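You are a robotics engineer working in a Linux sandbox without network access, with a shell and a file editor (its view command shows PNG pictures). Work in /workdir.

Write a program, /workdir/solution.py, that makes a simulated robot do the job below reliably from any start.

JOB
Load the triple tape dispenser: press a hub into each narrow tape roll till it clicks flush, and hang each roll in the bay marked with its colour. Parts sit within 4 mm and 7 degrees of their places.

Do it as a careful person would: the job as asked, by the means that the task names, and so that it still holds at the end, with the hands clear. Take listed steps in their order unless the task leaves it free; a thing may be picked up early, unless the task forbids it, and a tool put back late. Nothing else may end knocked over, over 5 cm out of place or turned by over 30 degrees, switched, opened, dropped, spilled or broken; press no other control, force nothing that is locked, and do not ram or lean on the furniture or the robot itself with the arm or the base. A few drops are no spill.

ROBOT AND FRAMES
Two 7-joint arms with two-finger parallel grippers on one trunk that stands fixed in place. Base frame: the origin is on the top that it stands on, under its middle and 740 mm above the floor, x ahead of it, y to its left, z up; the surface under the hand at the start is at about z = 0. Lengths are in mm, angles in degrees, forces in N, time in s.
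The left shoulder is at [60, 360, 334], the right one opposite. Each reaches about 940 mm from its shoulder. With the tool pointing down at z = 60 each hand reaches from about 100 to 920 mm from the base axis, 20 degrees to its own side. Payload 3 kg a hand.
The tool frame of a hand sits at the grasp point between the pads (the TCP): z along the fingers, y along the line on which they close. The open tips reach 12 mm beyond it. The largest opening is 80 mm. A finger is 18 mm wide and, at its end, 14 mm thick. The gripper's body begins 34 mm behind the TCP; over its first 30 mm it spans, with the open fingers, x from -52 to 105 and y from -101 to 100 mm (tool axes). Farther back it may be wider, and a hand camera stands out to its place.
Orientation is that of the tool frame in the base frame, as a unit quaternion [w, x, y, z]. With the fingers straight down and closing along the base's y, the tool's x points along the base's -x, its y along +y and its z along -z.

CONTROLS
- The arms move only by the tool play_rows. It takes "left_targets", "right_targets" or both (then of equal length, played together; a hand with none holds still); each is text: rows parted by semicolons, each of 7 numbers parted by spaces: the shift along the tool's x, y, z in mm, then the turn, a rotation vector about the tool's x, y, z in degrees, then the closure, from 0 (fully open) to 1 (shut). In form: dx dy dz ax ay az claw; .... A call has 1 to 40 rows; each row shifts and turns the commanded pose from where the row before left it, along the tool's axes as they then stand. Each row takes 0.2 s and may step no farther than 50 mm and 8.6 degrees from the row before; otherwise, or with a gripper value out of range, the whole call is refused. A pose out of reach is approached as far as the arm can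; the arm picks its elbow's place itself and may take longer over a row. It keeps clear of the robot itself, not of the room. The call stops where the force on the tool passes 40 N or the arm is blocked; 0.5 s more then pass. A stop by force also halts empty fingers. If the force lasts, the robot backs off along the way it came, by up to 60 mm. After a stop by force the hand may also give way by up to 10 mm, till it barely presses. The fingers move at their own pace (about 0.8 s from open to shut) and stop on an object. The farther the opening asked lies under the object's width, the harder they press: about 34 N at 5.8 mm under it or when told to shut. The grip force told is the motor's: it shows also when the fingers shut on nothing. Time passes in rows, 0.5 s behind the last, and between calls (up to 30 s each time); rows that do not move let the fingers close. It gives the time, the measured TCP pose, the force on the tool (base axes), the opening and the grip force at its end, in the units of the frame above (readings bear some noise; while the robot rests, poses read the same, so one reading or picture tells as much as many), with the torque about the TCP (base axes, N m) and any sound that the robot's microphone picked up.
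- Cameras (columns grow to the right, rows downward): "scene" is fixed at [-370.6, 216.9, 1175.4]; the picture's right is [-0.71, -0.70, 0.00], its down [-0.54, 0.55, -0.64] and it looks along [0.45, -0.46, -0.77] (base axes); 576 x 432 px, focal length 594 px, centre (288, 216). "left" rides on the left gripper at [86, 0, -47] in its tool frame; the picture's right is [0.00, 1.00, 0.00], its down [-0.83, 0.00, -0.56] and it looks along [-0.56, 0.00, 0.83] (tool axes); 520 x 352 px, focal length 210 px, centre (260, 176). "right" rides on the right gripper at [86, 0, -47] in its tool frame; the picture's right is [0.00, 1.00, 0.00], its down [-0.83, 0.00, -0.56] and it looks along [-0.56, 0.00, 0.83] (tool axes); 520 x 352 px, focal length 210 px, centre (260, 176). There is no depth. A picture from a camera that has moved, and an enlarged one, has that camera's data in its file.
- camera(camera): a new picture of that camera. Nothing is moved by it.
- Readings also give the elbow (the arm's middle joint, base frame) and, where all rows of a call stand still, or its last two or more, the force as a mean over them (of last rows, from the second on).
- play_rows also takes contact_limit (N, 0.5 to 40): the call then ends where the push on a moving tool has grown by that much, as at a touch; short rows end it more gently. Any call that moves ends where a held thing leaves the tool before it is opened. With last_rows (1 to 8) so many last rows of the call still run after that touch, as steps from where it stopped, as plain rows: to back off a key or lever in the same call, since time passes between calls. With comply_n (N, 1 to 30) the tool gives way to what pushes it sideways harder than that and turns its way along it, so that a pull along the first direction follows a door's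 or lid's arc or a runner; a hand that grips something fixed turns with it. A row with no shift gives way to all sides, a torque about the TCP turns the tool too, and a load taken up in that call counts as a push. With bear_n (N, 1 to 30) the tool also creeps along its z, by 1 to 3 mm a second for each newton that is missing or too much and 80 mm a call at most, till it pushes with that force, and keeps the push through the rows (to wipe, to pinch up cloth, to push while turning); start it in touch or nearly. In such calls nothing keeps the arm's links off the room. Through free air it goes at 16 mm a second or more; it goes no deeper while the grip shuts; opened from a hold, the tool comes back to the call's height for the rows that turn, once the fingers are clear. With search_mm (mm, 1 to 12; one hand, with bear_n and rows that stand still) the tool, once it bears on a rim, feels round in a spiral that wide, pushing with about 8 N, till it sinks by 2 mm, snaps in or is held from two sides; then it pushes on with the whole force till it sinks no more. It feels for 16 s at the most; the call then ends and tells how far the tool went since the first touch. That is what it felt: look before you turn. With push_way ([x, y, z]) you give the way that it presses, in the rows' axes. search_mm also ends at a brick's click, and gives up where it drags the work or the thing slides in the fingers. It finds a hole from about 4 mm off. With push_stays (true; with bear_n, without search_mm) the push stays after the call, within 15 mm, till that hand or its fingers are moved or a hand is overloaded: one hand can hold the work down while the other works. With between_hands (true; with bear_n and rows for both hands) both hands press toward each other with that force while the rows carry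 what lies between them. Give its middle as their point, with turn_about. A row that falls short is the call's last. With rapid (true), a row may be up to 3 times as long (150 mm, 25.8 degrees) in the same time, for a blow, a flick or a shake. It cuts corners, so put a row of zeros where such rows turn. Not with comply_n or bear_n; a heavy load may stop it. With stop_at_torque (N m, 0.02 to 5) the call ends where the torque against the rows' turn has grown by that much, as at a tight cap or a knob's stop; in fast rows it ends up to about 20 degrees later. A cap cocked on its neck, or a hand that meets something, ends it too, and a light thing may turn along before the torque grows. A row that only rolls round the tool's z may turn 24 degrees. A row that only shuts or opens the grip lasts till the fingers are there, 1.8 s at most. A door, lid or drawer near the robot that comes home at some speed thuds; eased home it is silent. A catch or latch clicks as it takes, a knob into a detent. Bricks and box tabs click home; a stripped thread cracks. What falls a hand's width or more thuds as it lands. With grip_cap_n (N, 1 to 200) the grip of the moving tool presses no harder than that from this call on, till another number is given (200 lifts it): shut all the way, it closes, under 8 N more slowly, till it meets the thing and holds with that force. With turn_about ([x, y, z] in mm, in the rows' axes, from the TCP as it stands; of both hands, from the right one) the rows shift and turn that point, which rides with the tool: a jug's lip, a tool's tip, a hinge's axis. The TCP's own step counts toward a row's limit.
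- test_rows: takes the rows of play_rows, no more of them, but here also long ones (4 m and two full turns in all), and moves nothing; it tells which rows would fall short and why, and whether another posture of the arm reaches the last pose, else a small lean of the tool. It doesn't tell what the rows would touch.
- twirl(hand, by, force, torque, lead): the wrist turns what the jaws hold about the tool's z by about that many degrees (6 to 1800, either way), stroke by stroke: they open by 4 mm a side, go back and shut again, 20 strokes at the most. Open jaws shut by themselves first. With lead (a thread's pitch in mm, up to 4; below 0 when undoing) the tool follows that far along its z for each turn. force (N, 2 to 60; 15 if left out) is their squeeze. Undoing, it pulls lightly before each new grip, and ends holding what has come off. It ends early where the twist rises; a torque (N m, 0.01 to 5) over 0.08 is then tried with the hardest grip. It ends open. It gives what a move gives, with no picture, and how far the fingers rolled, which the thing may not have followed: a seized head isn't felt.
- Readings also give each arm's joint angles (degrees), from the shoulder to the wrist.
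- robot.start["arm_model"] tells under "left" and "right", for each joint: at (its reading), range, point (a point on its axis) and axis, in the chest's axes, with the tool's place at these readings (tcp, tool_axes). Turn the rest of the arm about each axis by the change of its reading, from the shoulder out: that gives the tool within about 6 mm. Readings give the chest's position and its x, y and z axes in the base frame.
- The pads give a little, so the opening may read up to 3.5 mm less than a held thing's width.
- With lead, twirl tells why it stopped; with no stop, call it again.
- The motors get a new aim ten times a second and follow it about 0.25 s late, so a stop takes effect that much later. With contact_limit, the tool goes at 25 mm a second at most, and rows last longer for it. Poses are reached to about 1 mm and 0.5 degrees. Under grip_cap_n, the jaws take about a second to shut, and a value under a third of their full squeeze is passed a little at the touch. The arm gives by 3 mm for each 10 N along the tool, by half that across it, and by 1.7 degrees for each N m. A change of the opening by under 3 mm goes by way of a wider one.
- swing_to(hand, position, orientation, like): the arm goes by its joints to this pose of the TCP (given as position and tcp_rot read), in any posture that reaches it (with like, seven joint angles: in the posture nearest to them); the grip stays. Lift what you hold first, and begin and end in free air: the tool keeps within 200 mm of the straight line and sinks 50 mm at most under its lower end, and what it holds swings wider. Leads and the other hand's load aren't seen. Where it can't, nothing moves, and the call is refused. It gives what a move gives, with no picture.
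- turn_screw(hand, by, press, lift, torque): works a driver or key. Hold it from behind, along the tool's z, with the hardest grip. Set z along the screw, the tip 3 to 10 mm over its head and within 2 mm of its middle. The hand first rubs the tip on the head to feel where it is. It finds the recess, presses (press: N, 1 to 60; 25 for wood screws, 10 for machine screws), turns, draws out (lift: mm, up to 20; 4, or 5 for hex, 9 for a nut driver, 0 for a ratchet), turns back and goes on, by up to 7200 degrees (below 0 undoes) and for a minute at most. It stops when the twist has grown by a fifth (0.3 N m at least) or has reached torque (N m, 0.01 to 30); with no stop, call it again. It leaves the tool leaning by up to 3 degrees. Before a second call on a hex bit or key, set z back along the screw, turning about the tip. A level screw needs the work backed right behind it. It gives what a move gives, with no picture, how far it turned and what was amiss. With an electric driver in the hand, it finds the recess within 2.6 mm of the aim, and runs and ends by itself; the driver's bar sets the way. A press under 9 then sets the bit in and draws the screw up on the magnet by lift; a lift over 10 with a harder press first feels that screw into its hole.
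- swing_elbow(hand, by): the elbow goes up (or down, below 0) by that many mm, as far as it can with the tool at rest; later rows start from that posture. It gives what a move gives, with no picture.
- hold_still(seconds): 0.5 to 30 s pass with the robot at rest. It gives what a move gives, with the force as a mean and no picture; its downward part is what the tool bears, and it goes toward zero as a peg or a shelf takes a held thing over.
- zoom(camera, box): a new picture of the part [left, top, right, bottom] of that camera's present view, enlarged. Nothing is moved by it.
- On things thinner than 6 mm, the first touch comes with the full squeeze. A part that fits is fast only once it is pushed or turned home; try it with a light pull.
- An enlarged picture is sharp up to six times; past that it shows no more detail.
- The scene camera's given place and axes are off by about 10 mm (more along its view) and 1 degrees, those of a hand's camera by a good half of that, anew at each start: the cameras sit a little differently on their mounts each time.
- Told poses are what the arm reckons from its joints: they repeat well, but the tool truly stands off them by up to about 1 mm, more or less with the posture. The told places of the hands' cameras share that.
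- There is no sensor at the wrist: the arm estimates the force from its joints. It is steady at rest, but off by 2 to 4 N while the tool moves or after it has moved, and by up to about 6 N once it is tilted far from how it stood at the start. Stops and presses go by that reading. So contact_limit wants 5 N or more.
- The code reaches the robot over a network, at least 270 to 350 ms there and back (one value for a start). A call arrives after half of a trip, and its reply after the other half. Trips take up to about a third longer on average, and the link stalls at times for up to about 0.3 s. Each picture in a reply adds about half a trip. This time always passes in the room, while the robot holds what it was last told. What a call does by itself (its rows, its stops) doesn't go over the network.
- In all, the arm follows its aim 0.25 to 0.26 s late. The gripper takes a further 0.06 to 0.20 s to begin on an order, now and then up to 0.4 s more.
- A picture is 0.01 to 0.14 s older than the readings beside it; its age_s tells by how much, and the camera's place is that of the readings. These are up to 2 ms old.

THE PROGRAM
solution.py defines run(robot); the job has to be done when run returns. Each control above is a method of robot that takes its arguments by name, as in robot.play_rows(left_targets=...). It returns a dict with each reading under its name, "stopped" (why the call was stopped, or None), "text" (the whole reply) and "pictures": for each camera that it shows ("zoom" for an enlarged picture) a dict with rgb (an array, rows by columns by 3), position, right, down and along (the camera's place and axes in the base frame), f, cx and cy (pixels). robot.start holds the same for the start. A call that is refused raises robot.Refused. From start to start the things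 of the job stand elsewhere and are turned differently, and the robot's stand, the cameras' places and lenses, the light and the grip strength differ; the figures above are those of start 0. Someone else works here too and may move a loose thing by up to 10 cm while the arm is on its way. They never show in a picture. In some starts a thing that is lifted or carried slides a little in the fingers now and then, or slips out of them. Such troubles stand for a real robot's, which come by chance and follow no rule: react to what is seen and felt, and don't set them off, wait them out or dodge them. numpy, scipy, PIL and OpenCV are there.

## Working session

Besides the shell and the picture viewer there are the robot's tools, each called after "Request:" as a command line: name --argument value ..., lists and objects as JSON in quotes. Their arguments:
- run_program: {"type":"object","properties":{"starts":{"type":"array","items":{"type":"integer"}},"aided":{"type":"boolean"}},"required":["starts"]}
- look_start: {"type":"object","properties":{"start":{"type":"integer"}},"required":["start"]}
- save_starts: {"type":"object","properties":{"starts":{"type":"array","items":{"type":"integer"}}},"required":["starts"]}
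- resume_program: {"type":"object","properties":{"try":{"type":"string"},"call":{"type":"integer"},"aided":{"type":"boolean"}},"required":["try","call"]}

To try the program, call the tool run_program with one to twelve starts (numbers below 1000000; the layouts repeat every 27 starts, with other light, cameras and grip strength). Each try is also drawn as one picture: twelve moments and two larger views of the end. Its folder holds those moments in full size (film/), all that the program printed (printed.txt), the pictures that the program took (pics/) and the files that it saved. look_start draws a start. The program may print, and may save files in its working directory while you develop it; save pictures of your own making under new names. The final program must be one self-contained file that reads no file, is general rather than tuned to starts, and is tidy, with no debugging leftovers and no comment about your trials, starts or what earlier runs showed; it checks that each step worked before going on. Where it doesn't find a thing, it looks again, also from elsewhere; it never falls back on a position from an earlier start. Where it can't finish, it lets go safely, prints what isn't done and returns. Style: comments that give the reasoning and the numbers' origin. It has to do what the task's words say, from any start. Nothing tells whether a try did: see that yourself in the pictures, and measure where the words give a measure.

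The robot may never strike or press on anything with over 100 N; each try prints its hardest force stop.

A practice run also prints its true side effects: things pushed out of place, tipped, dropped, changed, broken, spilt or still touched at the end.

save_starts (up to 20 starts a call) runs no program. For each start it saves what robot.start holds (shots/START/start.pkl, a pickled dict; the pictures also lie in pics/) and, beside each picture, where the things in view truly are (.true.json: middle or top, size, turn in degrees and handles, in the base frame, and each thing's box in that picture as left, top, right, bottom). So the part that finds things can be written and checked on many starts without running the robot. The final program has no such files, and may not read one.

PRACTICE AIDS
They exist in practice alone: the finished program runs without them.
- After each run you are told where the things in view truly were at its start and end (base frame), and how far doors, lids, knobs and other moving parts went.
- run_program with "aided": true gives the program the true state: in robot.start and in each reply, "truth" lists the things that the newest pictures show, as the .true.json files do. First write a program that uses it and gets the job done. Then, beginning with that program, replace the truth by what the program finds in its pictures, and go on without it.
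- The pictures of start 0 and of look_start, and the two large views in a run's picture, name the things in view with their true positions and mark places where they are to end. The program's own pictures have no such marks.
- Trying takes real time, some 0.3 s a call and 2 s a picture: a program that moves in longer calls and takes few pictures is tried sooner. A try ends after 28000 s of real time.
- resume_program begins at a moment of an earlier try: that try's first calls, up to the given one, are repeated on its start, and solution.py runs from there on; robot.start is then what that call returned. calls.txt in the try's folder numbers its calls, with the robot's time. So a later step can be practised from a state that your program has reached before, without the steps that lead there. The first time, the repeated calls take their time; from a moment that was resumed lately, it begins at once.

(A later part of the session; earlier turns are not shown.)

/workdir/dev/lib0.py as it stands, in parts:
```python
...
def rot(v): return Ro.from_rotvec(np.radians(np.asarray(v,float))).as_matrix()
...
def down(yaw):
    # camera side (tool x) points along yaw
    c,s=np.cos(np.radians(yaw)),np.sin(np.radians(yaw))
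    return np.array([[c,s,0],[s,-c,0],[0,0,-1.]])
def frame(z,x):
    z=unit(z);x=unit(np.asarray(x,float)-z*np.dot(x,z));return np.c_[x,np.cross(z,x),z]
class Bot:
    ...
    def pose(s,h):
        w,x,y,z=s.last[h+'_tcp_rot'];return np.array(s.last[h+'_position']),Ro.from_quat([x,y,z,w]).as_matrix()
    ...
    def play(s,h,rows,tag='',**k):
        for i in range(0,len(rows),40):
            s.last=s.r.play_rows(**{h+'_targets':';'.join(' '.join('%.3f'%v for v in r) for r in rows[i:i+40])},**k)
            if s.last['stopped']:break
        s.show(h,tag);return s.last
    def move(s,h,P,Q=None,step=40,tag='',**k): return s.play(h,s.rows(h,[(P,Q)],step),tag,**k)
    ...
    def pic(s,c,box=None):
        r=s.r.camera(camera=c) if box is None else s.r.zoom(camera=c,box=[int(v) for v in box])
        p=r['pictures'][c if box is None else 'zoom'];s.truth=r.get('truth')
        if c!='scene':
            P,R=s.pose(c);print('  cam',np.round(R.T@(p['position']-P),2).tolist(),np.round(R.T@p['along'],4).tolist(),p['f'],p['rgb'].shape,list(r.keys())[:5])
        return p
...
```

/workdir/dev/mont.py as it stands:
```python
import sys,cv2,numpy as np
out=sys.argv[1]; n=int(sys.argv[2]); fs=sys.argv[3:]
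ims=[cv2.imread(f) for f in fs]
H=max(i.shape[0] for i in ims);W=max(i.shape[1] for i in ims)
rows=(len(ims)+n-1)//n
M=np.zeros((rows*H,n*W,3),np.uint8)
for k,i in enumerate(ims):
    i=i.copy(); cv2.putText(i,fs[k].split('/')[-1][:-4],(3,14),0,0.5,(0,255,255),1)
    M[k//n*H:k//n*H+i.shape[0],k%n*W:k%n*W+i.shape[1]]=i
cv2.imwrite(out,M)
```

Request:
run_program --starts '[5]' --aided true

```text
start 5: the program ran to its end; ended at 67 s after 43 calls; force stops 0; side effects: reel hub is still touched; picture: runs/006_start5/film.png
truly, at the start (base frame, mm): triple tape dispenser middle [355.0, 28.0, 46.0], turned -96.0 degrees; narrow red tape roll middle [426.0, -323.0, 24.0], turned 5.0 degrees; narrow green tape roll middle [250.0, -377.0, 20.0], turned 43.0 degrees; narrow yellow tape roll middle [268.0, -149.0, 24.0], turned -178.0 degrees; tape hub middle [257.0, 323.0, 24.0], turned 76.0 degrees; tape hub middle [335.0, 248.0, 24.0], turned 76.0 degrees; tape hub middle [231.0, 219.0, 24.0], turned 76.0 degrees; tape loading leaflet middle [598.0, -29.0, 133.0], turned -88.0 degrees; hub board middle [289.0, 259.0, 6.0], turned -104.0 degrees; steel roller middle [300.0, 413.0, 23.0], turned 90.0 degrees; steel roller middle [300.0, 475.0, 23.0], turned 90.0 degrees; tape roll board middle [318.0, -227.0, 6.0], turned -98.0 degrees; roller board middle [300.0, 475.0, 7.0], turned -90.0 degrees
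truly, at the end (base frame, mm): triple tape dispenser middle [355.0, 28.0, 46.0], turned -96.0 degrees; narrow red tape roll middle [426.0, -323.0, 24.0], turned 5.0 degrees; narrow green tape roll middle [250.0, -377.0, 20.0], turned 43.0 degrees; narrow yellow tape roll middle [269.0, -149.0, 100.0], turned -178.0 degrees; tape hub middle [257.0, 323.0, 24.0], turned 76.0 degrees; tape hub middle [335.0, 248.0, 24.0], turned 76.0 degrees; tape hub middle [269.0, -149.0, 100.0], turned 76.0 degrees; tape roll board middle [319.0, -227.0, 6.0], turned -98.0 degrees; tape loading leaflet middle [598.0, -29.0, 133.0], turned -88.0 degrees; steel roller middle [300.0, 475.0, 23.0], turned 90.0 degrees; steel roller middle [300.0, 413.0, 23.0], turned 90.0 degrees; rubber roller middle [300.0, 537.0, 23.0], turned 90.0 degrees; roller board middle [300.0, 475.0, 7.0], turned -90.0 degrees; thumb nut middle [450.0, 645.0, 8.0], turned 90.0 degrees; hub board middle [289.0, 259.0, 6.0], turned -104.0 degrees
0, 24.0] -178.0 0
    T tape hub [257.0, 323.0, 24.0] 76.0 0
    T tape hub [335.0, 248.0, 24.0] 76.0 0
    T tape hub [267.0, -149.0, 24.0] 76.0 0
    T tape roll board [318.0, -227.0, 6.0] -98.0 0
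still r 59.5 [267.7, -148.6, 39.9] F [-1.0, -1.6, 27.7] op 9.0 33.1 q [18, 12, 12, 167, -60, 3, 29]  
    T triple tape dispenser [355.0, 28.0, 46.0] -96.0 0
    T narrow red tape roll [426.0, -323.0, 24.0] 5.0 0
    T narrow green tape roll [250.0, -377.0, 20.0] 43.0 9
    T narrow yellow tape roll [267.0, -149.0, 24.0] -178.0 0
    T tape hub [257.0, 323.0, 24.0] 76.0 0
    T tape hub [335.0, 248.0, 24.0] 76.0 0
    T tape hub [267.0, -149.0, 24.0] 76.0 0
    T tape roll board [319.0, -227.0, 6.0] -98.0 0
still r 62.0 [267.5, -148.6, 38.8] F [-3.7, -2.5, 37.0] op 9.3 32.9 q [18, 12, 11, 166, -61, 2, 30]  
    T triple tape dispenser [355.0, 28.0, 46.0] -96.0 0
    T narrow red tape roll [426.0, -323.0, 24.0] 5.0 0
    T narrow green tape roll [250.0, -377.0, 20.0] 43.0 9
    T narrow yellow tape roll [267.0, -149.0, 24.0] -178.0 0
    T tape hub [257.0, 323.0, 24.0] 76.0 0
    T tape hub [335.0, 248.0, 24.0] 76.0 0
    T tape hub [267.0, -149.0, 24.0] 76.0 0
    T tape roll board [319.0, -227.0, 6.0] -98.0 0
  cam [85.22, -1.03, -47.41] [-0.5604, -0.0001, 0.8282] 210.5 (352, 520, 3) ['stopped', 'text', 'taken', 'truth', 'pictures']
    T triple tape dispenser [355.0, 28.0, 46.0] -96.0 0
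    T narrow red tape roll [426.0, -323.0, 24.0] 5.0 0
    T narrow green tape roll [250.0, -377.0, 20.0] 43.0 9
    T narrow yellow tape roll [267.0, -149.0, 24.0] -178.0 0
    T tape hub [257.0, 323.0, 24.0] 76.0 0
    T tape hub [335.0, 248.0, 24.0] 76.0 0
    T tape hub [267.0, -149.0, 24.0] 76.0 0
    T tape roll board [319.0, -227.0, 6.0] -98.0 0
 r 64.7 [268.7, -148.5, 114.8] F [0.9, 1.1, -2.6] op 9.3 33.0 q [5, -17, 52, 173, 37, 23, -40]  
still r 66.4 [268.9, -148.4, 114.8] F [1.0, 1.1, -2.9] op 9.3 33.3 q [5, -17, 52, 173, 37, 22, -40]  
  cam [85.29, -1.07, -47.81] [-0.5596, -0.0002, 0.8288] 210.5 (352, 520, 3) ['stopped', 'text', 'taken', 'truth', 'pictures']
    T triple tape dispenser [355.0, 28.0, 46.0] -96.0 0
    T narrow red tape roll [426.0, -323.0, 24.0] 5.0 0
    T narrow green tape roll [250.0, -377.0, 20.0] 43.0 9
    T narrow yellow tape roll [269.0, -149.0, 100.0] -178.0 1
    T tape hub [257.0, 323.0, 24.0] 76.0 0
    T tape hub [335.0, 248.0, 24.0] 76.0 0
    T tape hub [269.0, -149.0, 100.0] 76.0 1
    T tape roll board [319.0, -227.0, 6.0] -98.0 0
```

```bash
cd /workdir; grep -v -e 'cam \[' -e dispenser -e 'red tape' -e 'green tape' -e '257.0, 323' -e '335.0, 248' -e 'roll board' runs/006_start5/printed.txt | cut -c1-420; python3 dev/mont.py dev/a.png 3 $(ls runs/006_start5/pics/*.png | grep -v 000_ | head -9)
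```

```text
 l 2.0 [399.9, 449.2, 350.6] F [-1.3, -0.1, 0.0] op 80.0 0.1 q [-5, -37, -8, 150, -5, 66, -10]  
 r 4.5 [299.8, -1.0, 249.6] F [2.2, 0.4, 1.2] op 80.0 0.0 q [35, -14, 21, 147, 7, 47, 51]  
 r 5.6 [299.7, 19.2, 250.2] F [0.1, -0.9, 0.5] op 80.0 0.0 q [36, -11, 22, 143, 6, 47, 53]  
still r 7.1 [299.7, 19.2, 250.4] F [0.3, -0.9, 0.8] op 80.0 0.1 q [36, -11, 22, 144, 6, 47, 53]  
 r 8.3 [299.1, 39.2, 250.5] F [1.6, -0.6, 0.4] op 80.0 0.0 q [36, -8, 23, 140, 4, 47, 56]  
still r 9.9 [299.2, 39.0, 250.5] F [1.1, -0.4, 1.3] op 80.0 0.1 q [36, -8, 23, 140, 4, 47, 56]  
 r 11.1 [299.5, 59.5, 249.9] F [1.0, -1.2, 0.6] op 80.0 0.1 q [36, -5, 24, 137, 3, 48, 58]  
still r 12.5 [299.4, 59.3, 250.0] F [1.4, -0.6, -0.2] op 80.0 0.0 q [36, -5, 24, 137, 3, 48, 58]  
 r 13.7 [299.7, 79.8, 250.0] F [-0.4, -1.2, 1.2] op 80.0 0.1 q [36, -2, 25, 134, 1, 48, 60]  
still r 15.2 [299.7, 79.6, 250.1] F [-0.2, -0.3, 0.8] op 80.0 0.0 q [36, -2, 25, 134, 1, 48, 60]  
 r 16.3 [299.6, 59.1, 250.1] F [0.7, 2.1, 0.4] op 80.0 0.0 q [36, -5, 24, 137, 3, 47, 58]  
still r 17.8 [299.5, 59.4, 250.1] F [1.3, 2.1, 0.6] op 80.0 0.1 q [36, -5, 25, 137, 3, 48, 58]  
 r 18.9 [299.7, 39.1, 250.3] F [0.8, 2.0, 0.9] op 80.0 0.1 q [35, -8, 24, 140, 5, 47, 56]  
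still r 20.4 [299.5, 39.4, 250.1] F [1.3, 1.5, 0.6] op 80.0 0.1 q [35, -8, 24, 140, 4, 47, 56]  
 r 21.4 [299.9, 19.3, 249.8] F [0.3, 1.3, 1.2] op 80.0 0.0 q [35, -11, 23, 144, 6, 47, 53]  
still r 23.1 [300.0, 19.4, 249.9] F [0.4, 0.8, 1.0] op 80.0 0.0 q [35, -11, 23, 143, 6, 47, 53]  
 r 24.2 [300.0, -0.4, 249.9] F [1.4, 3.2, 0.5] op 80.0 0.0 q [35, -14, 22, 146, 7, 47, 51]  
still r 25.8 [300.0, -0.2, 249.8] F [1.3, 3.3, -0.2] op 80.0 0.2 q [35, -14, 22, 146, 7, 47, 51]  
jaw r 27.4 [300.0, -0.2, 249.8] F [1.3, 3.6, 0.1] op 27.6 0.0 q [35, -14, 22, 146, 7, 47, 51]  
 r 29.9 [230.5, 218.8, 149.4] F [0.8, -0.6, 1.3] op 27.6 0.0 q [46, 26, 28, 115, -18, 43, 26]  
 r 31.2 [231.7, 219.9, 70.9] F [0.6, 1.0, 0.7] op 27.6 0.0 q [50, 36, 24, 114, -24, 36, 29]  
 r 32.3 [231.4, 218.8, 70.7] F [0.9, 1.8, 0.9] op 27.6 0.0 q [50, 35, 24, 114, -24, 35, 29]  
 r 34.9 [230.7, 218.3, 37.6] F [-0.2, 1.4, 2.7] op 27.6 0.0 q [51, 39, 22, 113, -26, 32, 31] stopped in row 2 (right hand): the force on the tool changed by as much as was asked; the commanded pose now lies on the row's line, as far along as the tool got ["stopped in row 2 (right hand): the force on the tool changed by as much as was asked; the commanded pose now lies on the row's line, as far along as the tool got"]
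 r 35.9 [231.3, 219.2, 40.7] F [0.0, 0.3, -1.1] op 27.6 0.0 q [51, 39, 22, 113, -26, 33, 31]  
jaw r 37.5 [231.4, 219.3, 40.8] F [0.5, 0.7, -1.2] op 9.0 33.1 q [51, 39, 22, 113, -26, 33, 31]  
 r 39.0 [230.7, 219.0, 159.8] F [0.1, 0.9, -1.2] op 9.0 32.9 q [46, 25, 29, 115, -17, 44, 25]  
    T narrow yellow tape roll [268.0, -149.0, 24.0] -178.0 0
    T tape hub [230.0, 219.0, 143.0] 76.0 0
 r 42.7 [269.3, -149.4, 159.9] F [1.6, 1.5, 0.1] op 9.0 33.1 q [29, -26, 22, 174, 18, 32, -27]  
 r 44.8 [268.0, -148.2, 74.9] F [0.4, 1.0, 0.4] op 9.0 32.6 q [7, -2, 41, 173, 7, 8, -19]  
 r 45.9 [268.3, -149.4, 70.2] F [1.3, 1.4, 1.3] op 9.0 32.7 q [4, 0, 40, 173, -3, 6, -13]  
    T narrow yellow tape roll [268.0, -149.0, 24.0] -178.0 0
    T tape hub [268.0, -150.0, 53.0] 76.0 0
 r 48.9 [268.3, -147.9, 41.2] F [0.5, 0.5, -0.3] op 9.0 33.0 q [15, 11, 15, 167, -56, 3, 26] stopped in row 1 (right hand): the force on the tool changed by as much as was asked; the commanded pose now lies on the row's line, as far along as the tool got ['heard: snap', "stopped in row 1 (right hand): the force on the tool changed by as much as was asked; the commanded pose now lies on the row's line, as far along as
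    T narrow yellow tape roll [268.0, -148.0, 25.0] -178.0 0
    T tape hub [268.0, -148.0, 25.0] 76.0 0
still r 51.9 [267.8, -148.7, 40.6] F [0.2, 1.1, 0.0] op 9.0 33.1 q [16, 12, 14, 167, -58, 3, 27]  
    T narrow yellow tape roll [267.0, -149.0, 24.0] -178.0 0
    T tape hub [267.0, -149.0, 24.0] 76.0 0
still r 54.5 [267.7, -148.7, 40.5] F [-1.3, -3.4, 18.3] op 9.0 32.9 q [17, 12, 14, 167, -58, 3, 28]  
    T narrow yellow tape roll [267.0, -149.0, 24.0] -178.0 0
    T tape hub [267.0, -149.0, 24.0] 76.0 0
still r 57.0 [267.6, -148.7, 40.4] F [-0.3, -0.3, 15.4] op 9.0 33.2 q [17, 12, 13, 167, -59, 3, 28]  
    T narrow yellow tape roll [267.0, -149.0, 24.0] -178.0 0
    T tape hub [267.0, -149.0, 24.0] 76.0 0
still r 59.5 [267.7, -148.6, 39.9] F [-1.0, -1.6, 27.7] op 9.0 33.1 q [18, 12, 12, 167, -60, 3, 29]  
    T narrow yellow tape roll [267.0, -149.0, 24.0] -178.0 0
    T tape hub [267.0, -149.0, 24.0] 76.0 0
still r 62.0 [267.5, -148.6, 38.8] F [-3.7, -2.5, 37.0] op 9.3 32.9 q [18, 12, 11, 166, -61, 2, 30]  
    T narrow yellow tape roll [267.0, -149.0, 24.0] -178.0 0
    T tape hub [267.0, -149.0, 24.0] 76.0 0
    T narrow yellow tape roll [267.0, -149.0, 24.0] -178.0 0
    T tape hub [267.0, -149.0, 24.0] 76.0 0
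 r 64.7 [268.7, -148.5, 114.8] F [0.9, 1.1, -2.6] op 9.3 33.0 q [5, -17, 52, 173, 37, 23, -40]  
still r 66.4 [268.9, -148.4, 114.8] F [1.0, 1.1, -2.9] op 9.3 33.3 q [5, -17, 52, 173, 37, 22, -40]  
    T narrow yellow tape roll [269.0, -149.0, 100.0] -178.0 1
    T tape hub [269.0, -149.0, 100.0] 76.0 1
```

View /workdir/dev/a.png

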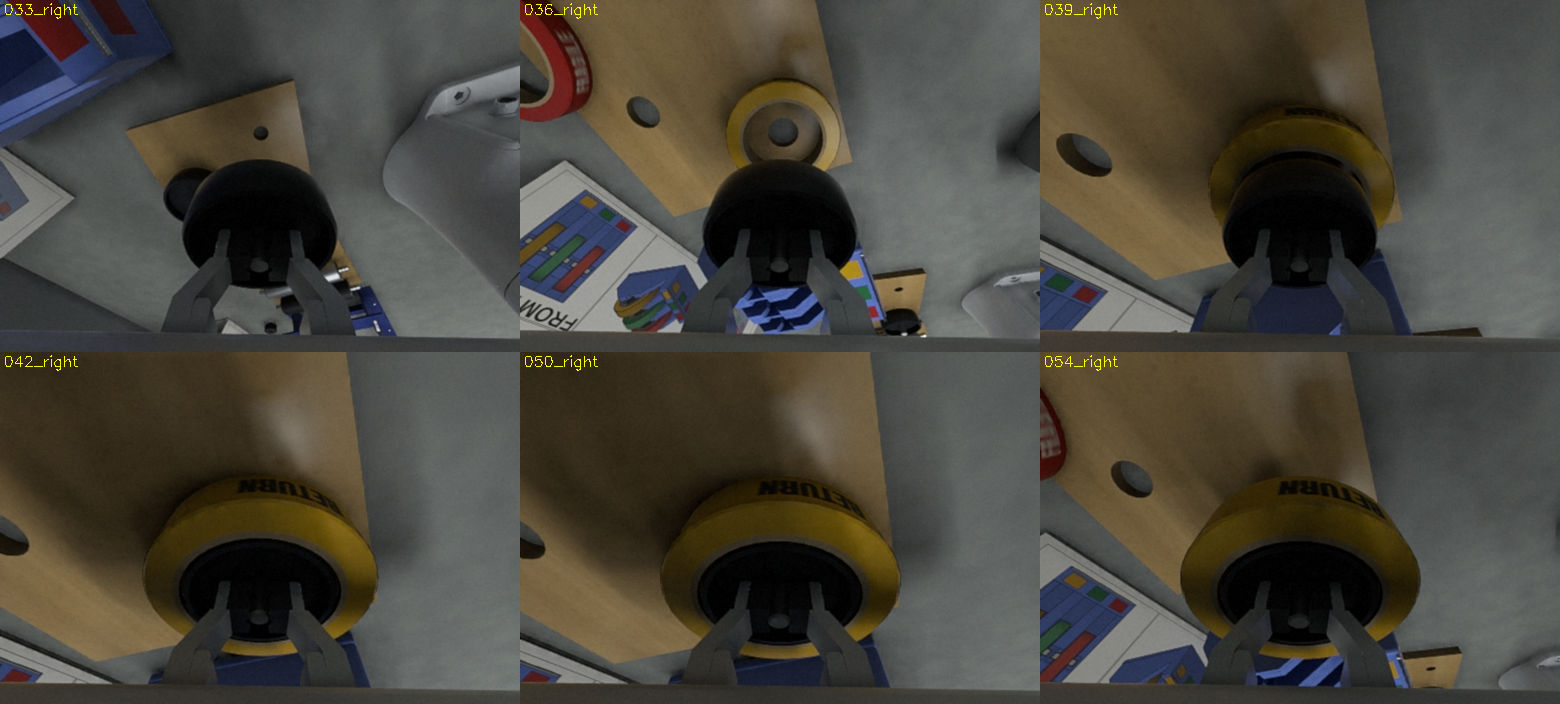

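```bash
cd /workdir; cat > dev/kin.py <<'E'
LIM=np.array([[-164,164],[-99,99],[-164,164],[6,174],[-164,164],[-33,179],[-209,119]],float)
SH={'left':np.array([60,360,334.]),'right':np.array([60,-360,334.])}
SG={'left':np.array([-1,1,-1,1,-1,1,-1.]),'right':np.ones(7)}
def Rz(a):c,s=np.cos(a),np.sin(a);return np.array([[c,-s,0],[s,c,0],[0,0,1]])
def Ry(a):c,s=np.cos(a),np.sin(a);return np.array([[c,0,s],[0,1,0],[-s,0,c]])
UP=np.array([82.5,0,316]);FO=np.array([-82.5,0,384]);HA=np.array([-88,0,207.])
def fk(h,q):
    a=np.radians(q)*SG[h]
    R3=Rz(a[0])@Ry(a[1])@Rz(a[2]);E=SH[h]+R3@UP;R4=R3@Ry(a[3]);W=E+R4@FO;R6=R4@Rz(a[4])@Ry(a[5])
    return W+R6@HA,R6@Rz(a[6]),E,W
def ik(h,P,R,step=4):
    out=[];l1=np.linalg.norm(UP);l2=np.linalg.norm(FO)
    for q7 in np.arange(-208,119,step):
        a7=np.radians(q7)*SG[h][6];R6=R@Rz(-a7);v=np.asarray(P)-R6@HA-SH[h]
        c=(v@v-l1*l1-l2*l2)/(2*l1*l2)
        if abs(c)>1:continue
        a4=np.arccos(c)+np.arctan2(82.5,316)+np.arctan2(82.5,384)
        v4=Ry(-a4)@UP+FO;v6=R6.T@v;m=np.hypot(v6[0],v6[2])
        if abs(v4[2])>m:continue
        for s in(1,-1):
            a6=np.arctan2(-v6[0],v6[2])+s*np.arccos(v4[2]/m);v5=Ry(a6)@v6
            a5=np.arctan2(v4[1],v4[0])-np.arctan2(v5[1],v5[0])
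            R3=R6@Ry(-a6)@Rz(-a5)@Ry(-a4)
            for t in(1,-1):
                a2=t*np.arccos(R3[2,2]);a1=np.arctan2(t*R3[1,2],t*R3[0,2]);a3=np.arctan2(t*R3[2,1],-t*R3[2,0])
                q=np.degrees([a1,a2,a3,a4,a5,a6,a7])*SG[h];q[:6]=(q[:6]+180)%360-180
                if (q>LIM[:,0]).all() and (q<LIM[:,1]).all():out.append(q)
    return np.array(out).reshape(-1,7)
def margin(q): return np.minimum(q-LIM[:,0],LIM[:,1]-q).min(-1)
def best(h,P,R):
    Q=ik(h,P,R,2)
    if not len(Q):return None
    c=-np.minimum(margin(Q),15)+0.05*np.abs(Q[:,2])
    return Q[np.argmin(c)]
E
cat dev/lib0.py dev/kin.py > dev/t.py; cat >> dev/t.py <<'E'
print(fk('left',[35.3, 21.0, 5.0, 97.3, -2.0, 61.9, 40.9]))
for r in (170,200,230,260,290):
  for z in (35,70,115,160,200,250,300,350):
    print(r,z,[ (lambda q: None if q is None else np.round(q).astype(int).tolist())(best('right',[60+r,-360,z],down(y))) for y in (0,90)])
for H in ([300,-60,240],[330,-100,240],[300,-120,260]):
  for az in (-90,-75,-60):
    z=np.array([np.cos(np.radians(az)),np.sin(np.radians(az)),0]);P=np.array(H)-45*z
    print(H,az,[np.round(best('left',P,frame(z,x))).astype(int).tolist() for x in ([1,0,0],[0,0,-1],[-1,0,0])])
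E
python3 dev/t.py
```

```text
(array([564. , -58.1, 283.5]), array([[-1.,  0., -0.],
       [ 0.,  1.,  0.],
       [ 0.,  0., -1.]]), array([210.9, 244.4, 599.6]), array([497.9,  -0.7, 490.7]))
170 35 [[-9, 13, -4, 165, -154, -2, -38], [-9, 13, -4, 165, -154, -2, -128]]
170 70 [[32, 6, -43, 167, -156, -10, -34], [32, 6, -43, 167, -156, -10, -124]]
170 115 [[-60, -10, 50, 168, -157, -21, -32], [-60, -10, 50, 168, -157, -21, -122]]
170 160 [[-39, -19, 30, 167, -162, -31, -26], [-39, -19, 30, 167, -162, -31, -116]]
170 200 [None, None]
170 250 [None, None]
170 300 [None, None]
170 350 [[44, -91, -26, 167, -27, 103, -142], [-44, -91, 26, 167, 27, 103, 52]]
200 35 [[-2, 15, -10, 161, -150, -5, -42], [-2, 15, -10, 161, -150, -5, -132]]
200 70 [[30, 9, -41, 162, -152, -13, -38], [30, 9, -41, 162, -152, -13, -128]]
200 115 [[-84, -11, 74, 163, -153, -22, -36], [-84, -11, 74, 163, -153, -22, -126]]
200 160 [[-48, -14, 40, 161, -162, -31, -24], [-48, -14, 40, 161, -162, -31, -114]]
200 200 [None, None]
200 250 [None, None]
200 300 [[52, -95, -41, 171, -42, 102, -134], [-52, -95, 41, 171, 42, 102, 44]]
200 350 [[53, -89, -33, 164, -34, 102, -136], [-53, -89, 33, 164, 34, 102, 46]]
230 35 [[5, 18, -15, 156, -148, -9, -42], [5, 18, -15, 156, -148, -9, -132]]
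230 70 [[30, 13, -40, 157, -148, -15, -40], [30, 13, -40, 157, -148, -15, -130]]
230 115 [[-74, 10, 83, 157, 154, -24, 32], [-74, 10, 83, 157, 154, -24, -58]]
230 160 [[-62, -11, 56, 156, -163, -32, -22], [-62, -11, 56, 156, -163, -32, -112]]
230 200 [None, None]
230 250 [[57, -97, -57, 172, -58, 101, -130], [-57, -97, 57, 172, 58, 101, 40]]
230 300 [[57, -91, -46, 167, -47, 100, -132], [-57, -91, 46, 167, 47, 100, 42]]
230 350 [[58, -86, -38, 161, -39, 101, -134], [-58, -86, 38, 161, 39, 101, 44]]
260 35 [[10, 20, -19, 150, -147, -12, -40], [10, 20, -19, 150, -147, -12, -130]]
260 70 [[28, 16, -37, 152, -148, -18, -38], [28, 16, -37, 152, -148, -18, -128]]
260 115 [[55, 11, -62, 151, -157, -25, -28], [55, 11, -62, 151, -157, -25, -118]]
260 160 [[57, -90, -81, 173, -81, 91, -130], [-57, -90, 81, 173, 81, 91, 40]]
260 200 [[58, -91, -71, 172, -71, 94, -130], [-58, -91, 71, 172, 71, 94, 40]]
260 250 [[60, -90, -60, 168, -60, 96, -130], [-60, -90, 60, 168, 60, 96, 40]]
260 300 [[61, -86, -50, 163, -50, 96, -132], [-61, -86, 50, 163, 50, 96, 42]]
260 350 [[51, -74, -38, 159, -36, 91, -142], [-51, -74, 38, 159, 36, 91, 52]]
290 35 [[13, 23, -21, 145, -147, -16, -38], [13, 23, -21, 145, -147, -16, -128]]
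290 70 [[25, 19, -33, 146, -151, -21, -34], [25, 19, -33, 146, -151, -21, -124]]
290 115 [[42, 14, -49, 145, -157, -27, -26], [42, 14, -49, 145, -157, -27, -116]]
290 160 [[64, -93, -83, 168, -83, 94, -128], [-64, -93, 83, 168, 83, 94, 38]]
290 200 [[65, -91, -73, 166, -74, 95, -128], [-65, -91, 73, 166, 74, 95, 38]]
290 250 [[65, -85, -62, 163, -62, 93, -130], [-65, -85, 62, 163, 62, 93, 40]]
290 300 [[65, -81, -53, 159, -53, 94, -132], [-65, -81, 53, 159, 53, 94, 42]]
290 350 [[0, -50, 0, 158, 0, 71, -180], [0, -50, 0, 158, 0, 71, 90]]
[300, -60, 240] -90 [[-57, 84, 86, 152, 124, 9, 56], [-57, 63, 89, 157, 116, 26, -194], [-57, 84, 86, 152, 124, 9, -124]]
[300, -60, 240] -75 [[-58, 79, 81, 159, 148, 29, 30], [-59, 87, 77, 157, 153, 24, 108], [-58, 79, 81, 159, 148, 29, -150]]
[300, -60, 240] -60 [[-59, 92, 70, 165, 157, 47, 4], [-59, 92, 70, 165, 157, 47, 94], [-59, 92, 70, 165, 157, 47, -176]]
[330, -100, 240] -90 [[-30, 8, 70, 154, 126, 70, 104], [57, 2, -16, 155, 129, 76, -162], [57, 2, -16, 155, 129, 76, -72]]
[330, -100, 240] -75 [[44, -2, 5, 160, 153, 71, 100], [44, -2, 5, 160, 153, 71, -170], [44, -2, 5, 160, 153, 71, -80]]
[330, -100, 240] -60 [[-50, 94, 73, 157, 161, 48, 4], [-50, 94, 73, 157, 161, 48, 94], [-50, 94, 73, 157, 161, 48, -176]]
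[300, -120, 260] -90 [[121, -8, -75, 156, 132, 66, 104], [60, -2, -13, 156, 134, 71, -162], [60, -2, -13, 156, 134, 71, -72]]
[300, -120, 260] -75 [[135, -41, -88, 157, 153, 49, 64], [133, -32, -84, 158, 153, 53, -198], [135, -41, -88, 157, 153, 49, -116]]
[300, -120, 260] -60 [[-10, -70, 96, 157, -163, 49, -208], [-10, -68, 96, 158, -163, 50, -120], [-10, -68, 96, 158, -163, 50, -30]]
```

View /workdir/dev/m2.png

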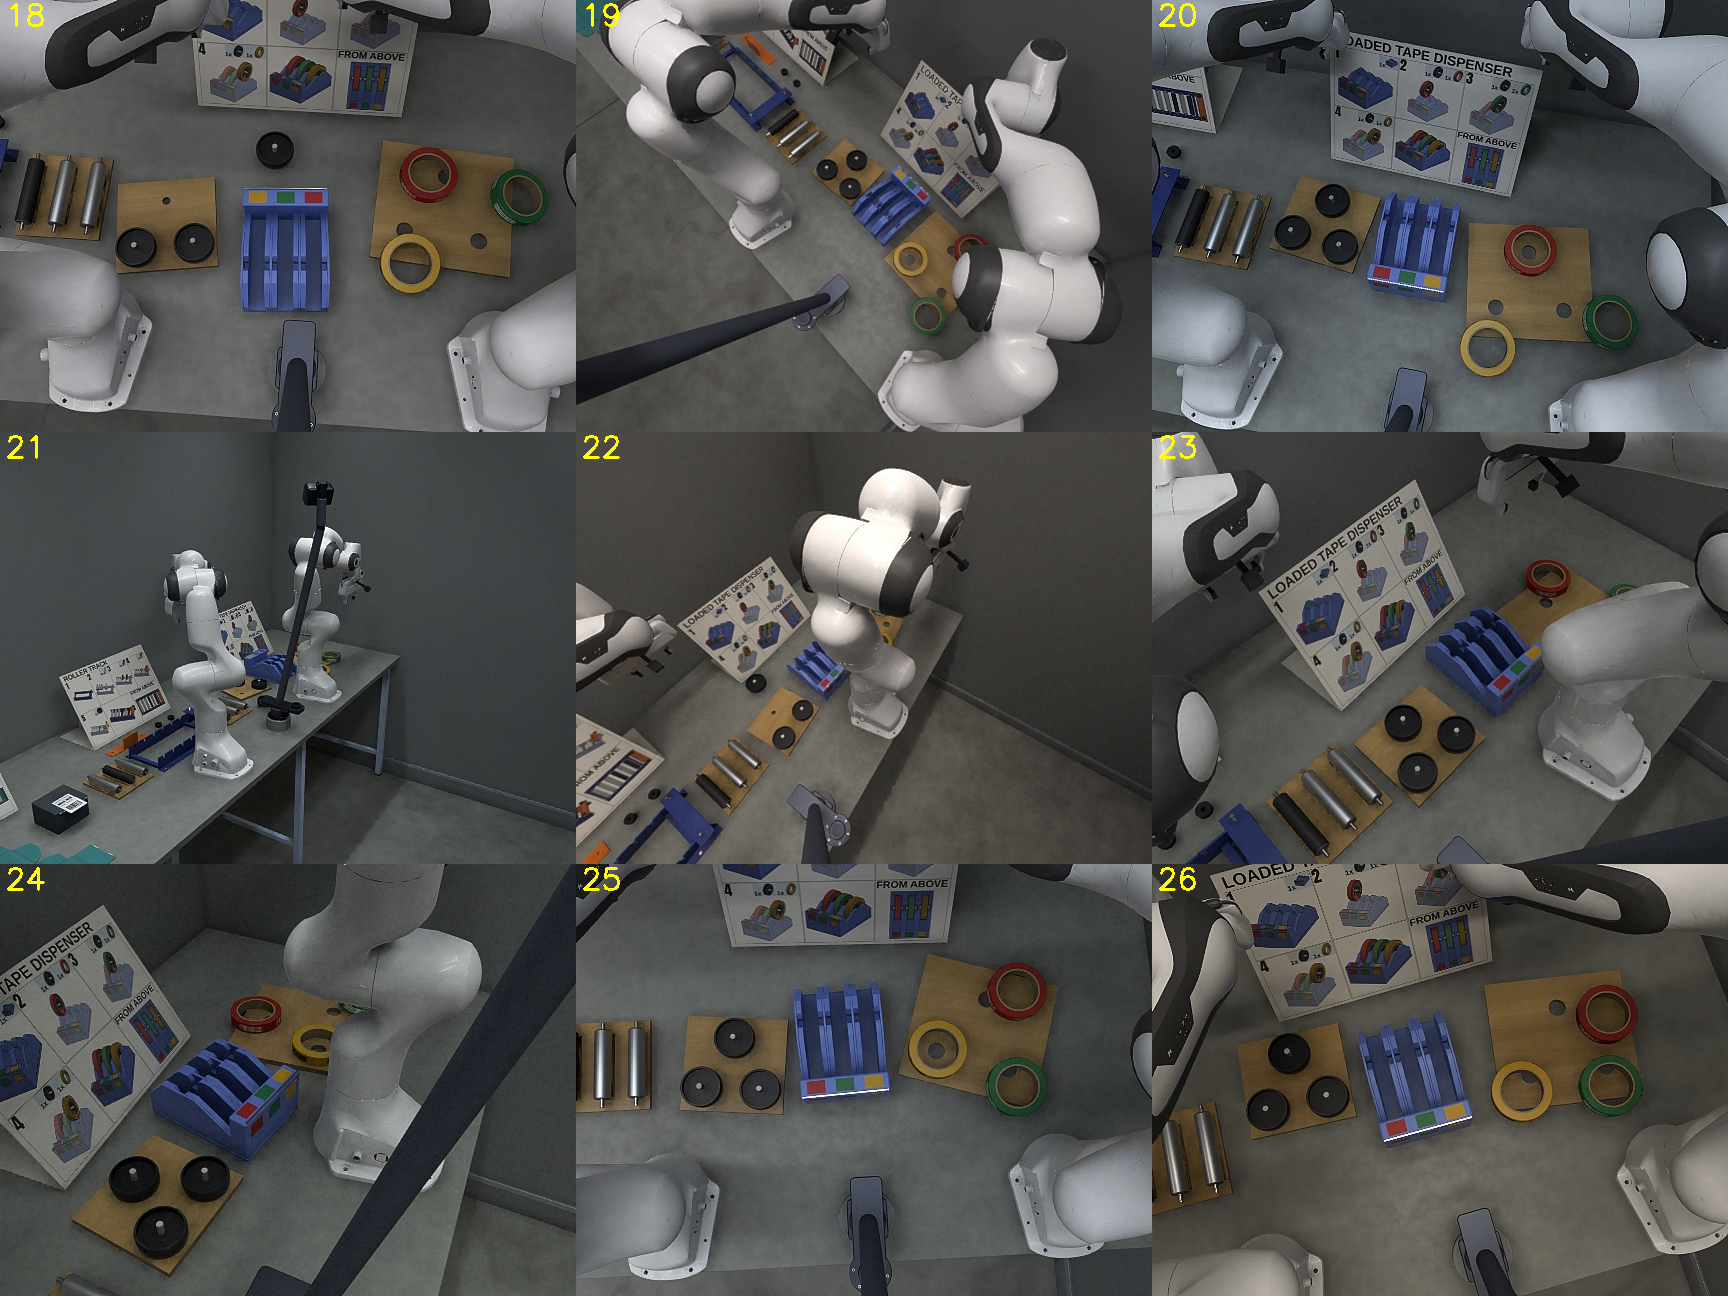

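```bash
cd /workdir; cat >> dev/kin.py <<'E'
def polar(r,al,z,q7,pitch):
    a=np.radians(al)
    return np.array([60+r*np.cos(a),-360+r*np.sin(a),z]),down(al+180-q7)@rot([0,pitch,0])
def unpolar(P,R,q7near):
    al=np.degrees(np.arctan2(P[1]+360,P[0]-60));psi=np.degrees(np.arctan2(R[0,1],-R[1,1]))
    q7=al+180-psi;q7=(q7-q7near+180)%360-180+q7near
    return np.array([np.hypot(P[1]+360,P[0]-60),al,P[2],q7,np.degrees(np.arcsin(R[2,0]))])
def go(b,c):
    c0=unpolar(*b.pose('right'),b.last['right_joint angles'][6]);c=np.array(c,float)
    n=int(max(abs(c-c0)[[1,3]])/30)+1
    return b.play('right',b.rows('right',[polar(*(c0+(c-c0)*(i+1)/n)) for i in range(n)]))
E
cat dev/lib0.py dev/kin.py > solution.py; cat >> solution.py <<'E'
def run(robot):
    b=Bot(robot);h='right';log=[]
    for a in('left','right'):
        P,R=b.pose(a);b.move(a,[P[0],P[1],max(P[2],340)])
    b.move('left',[330,580,400],down(200))
    for c in [(380,-40,300,0,30),(380,10,300,0,30),(430,50,300,0,30),(600,68,300,-45,15),(480,45,300,-135,0),(400,5,280,-180,0),(400,-30,280,-180,0),(330,-20,190,-90,0),(330,20,190,-90,0),(400,55,190,-90,0)]:
        go(b,c);p=b.pic(h)
        log.append(dict(pic=p,pose=b.pose(h),q=b.last['right_joint angles'],truth=b.truth))
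    pickle.dump(log,open('log.pkl','wb'))
    for P,R in [([200,313,41],down(-90)),([150,250,41],down(-90)),([130,-137,41],down(0)),([90,-170,41],down(-90)@rot([0,30,0])),([230,-360,35],down(180)@rot([0,30,0])),([250,-360,35],down(180)),([400,0,100],down(180))]:
        rows=b.rows(h,[(np.array(P)+[0,0,150],R),(P,R)],step=200,ang=60)
        r=robot.test_rows(right_targets=';'.join(' '.join('%.3f'%v for v in r) for r in rows))
        print(len(rows),{k:v for k,v in r.items() if k not in('truth',)})
E
```

```text
(no output)
```

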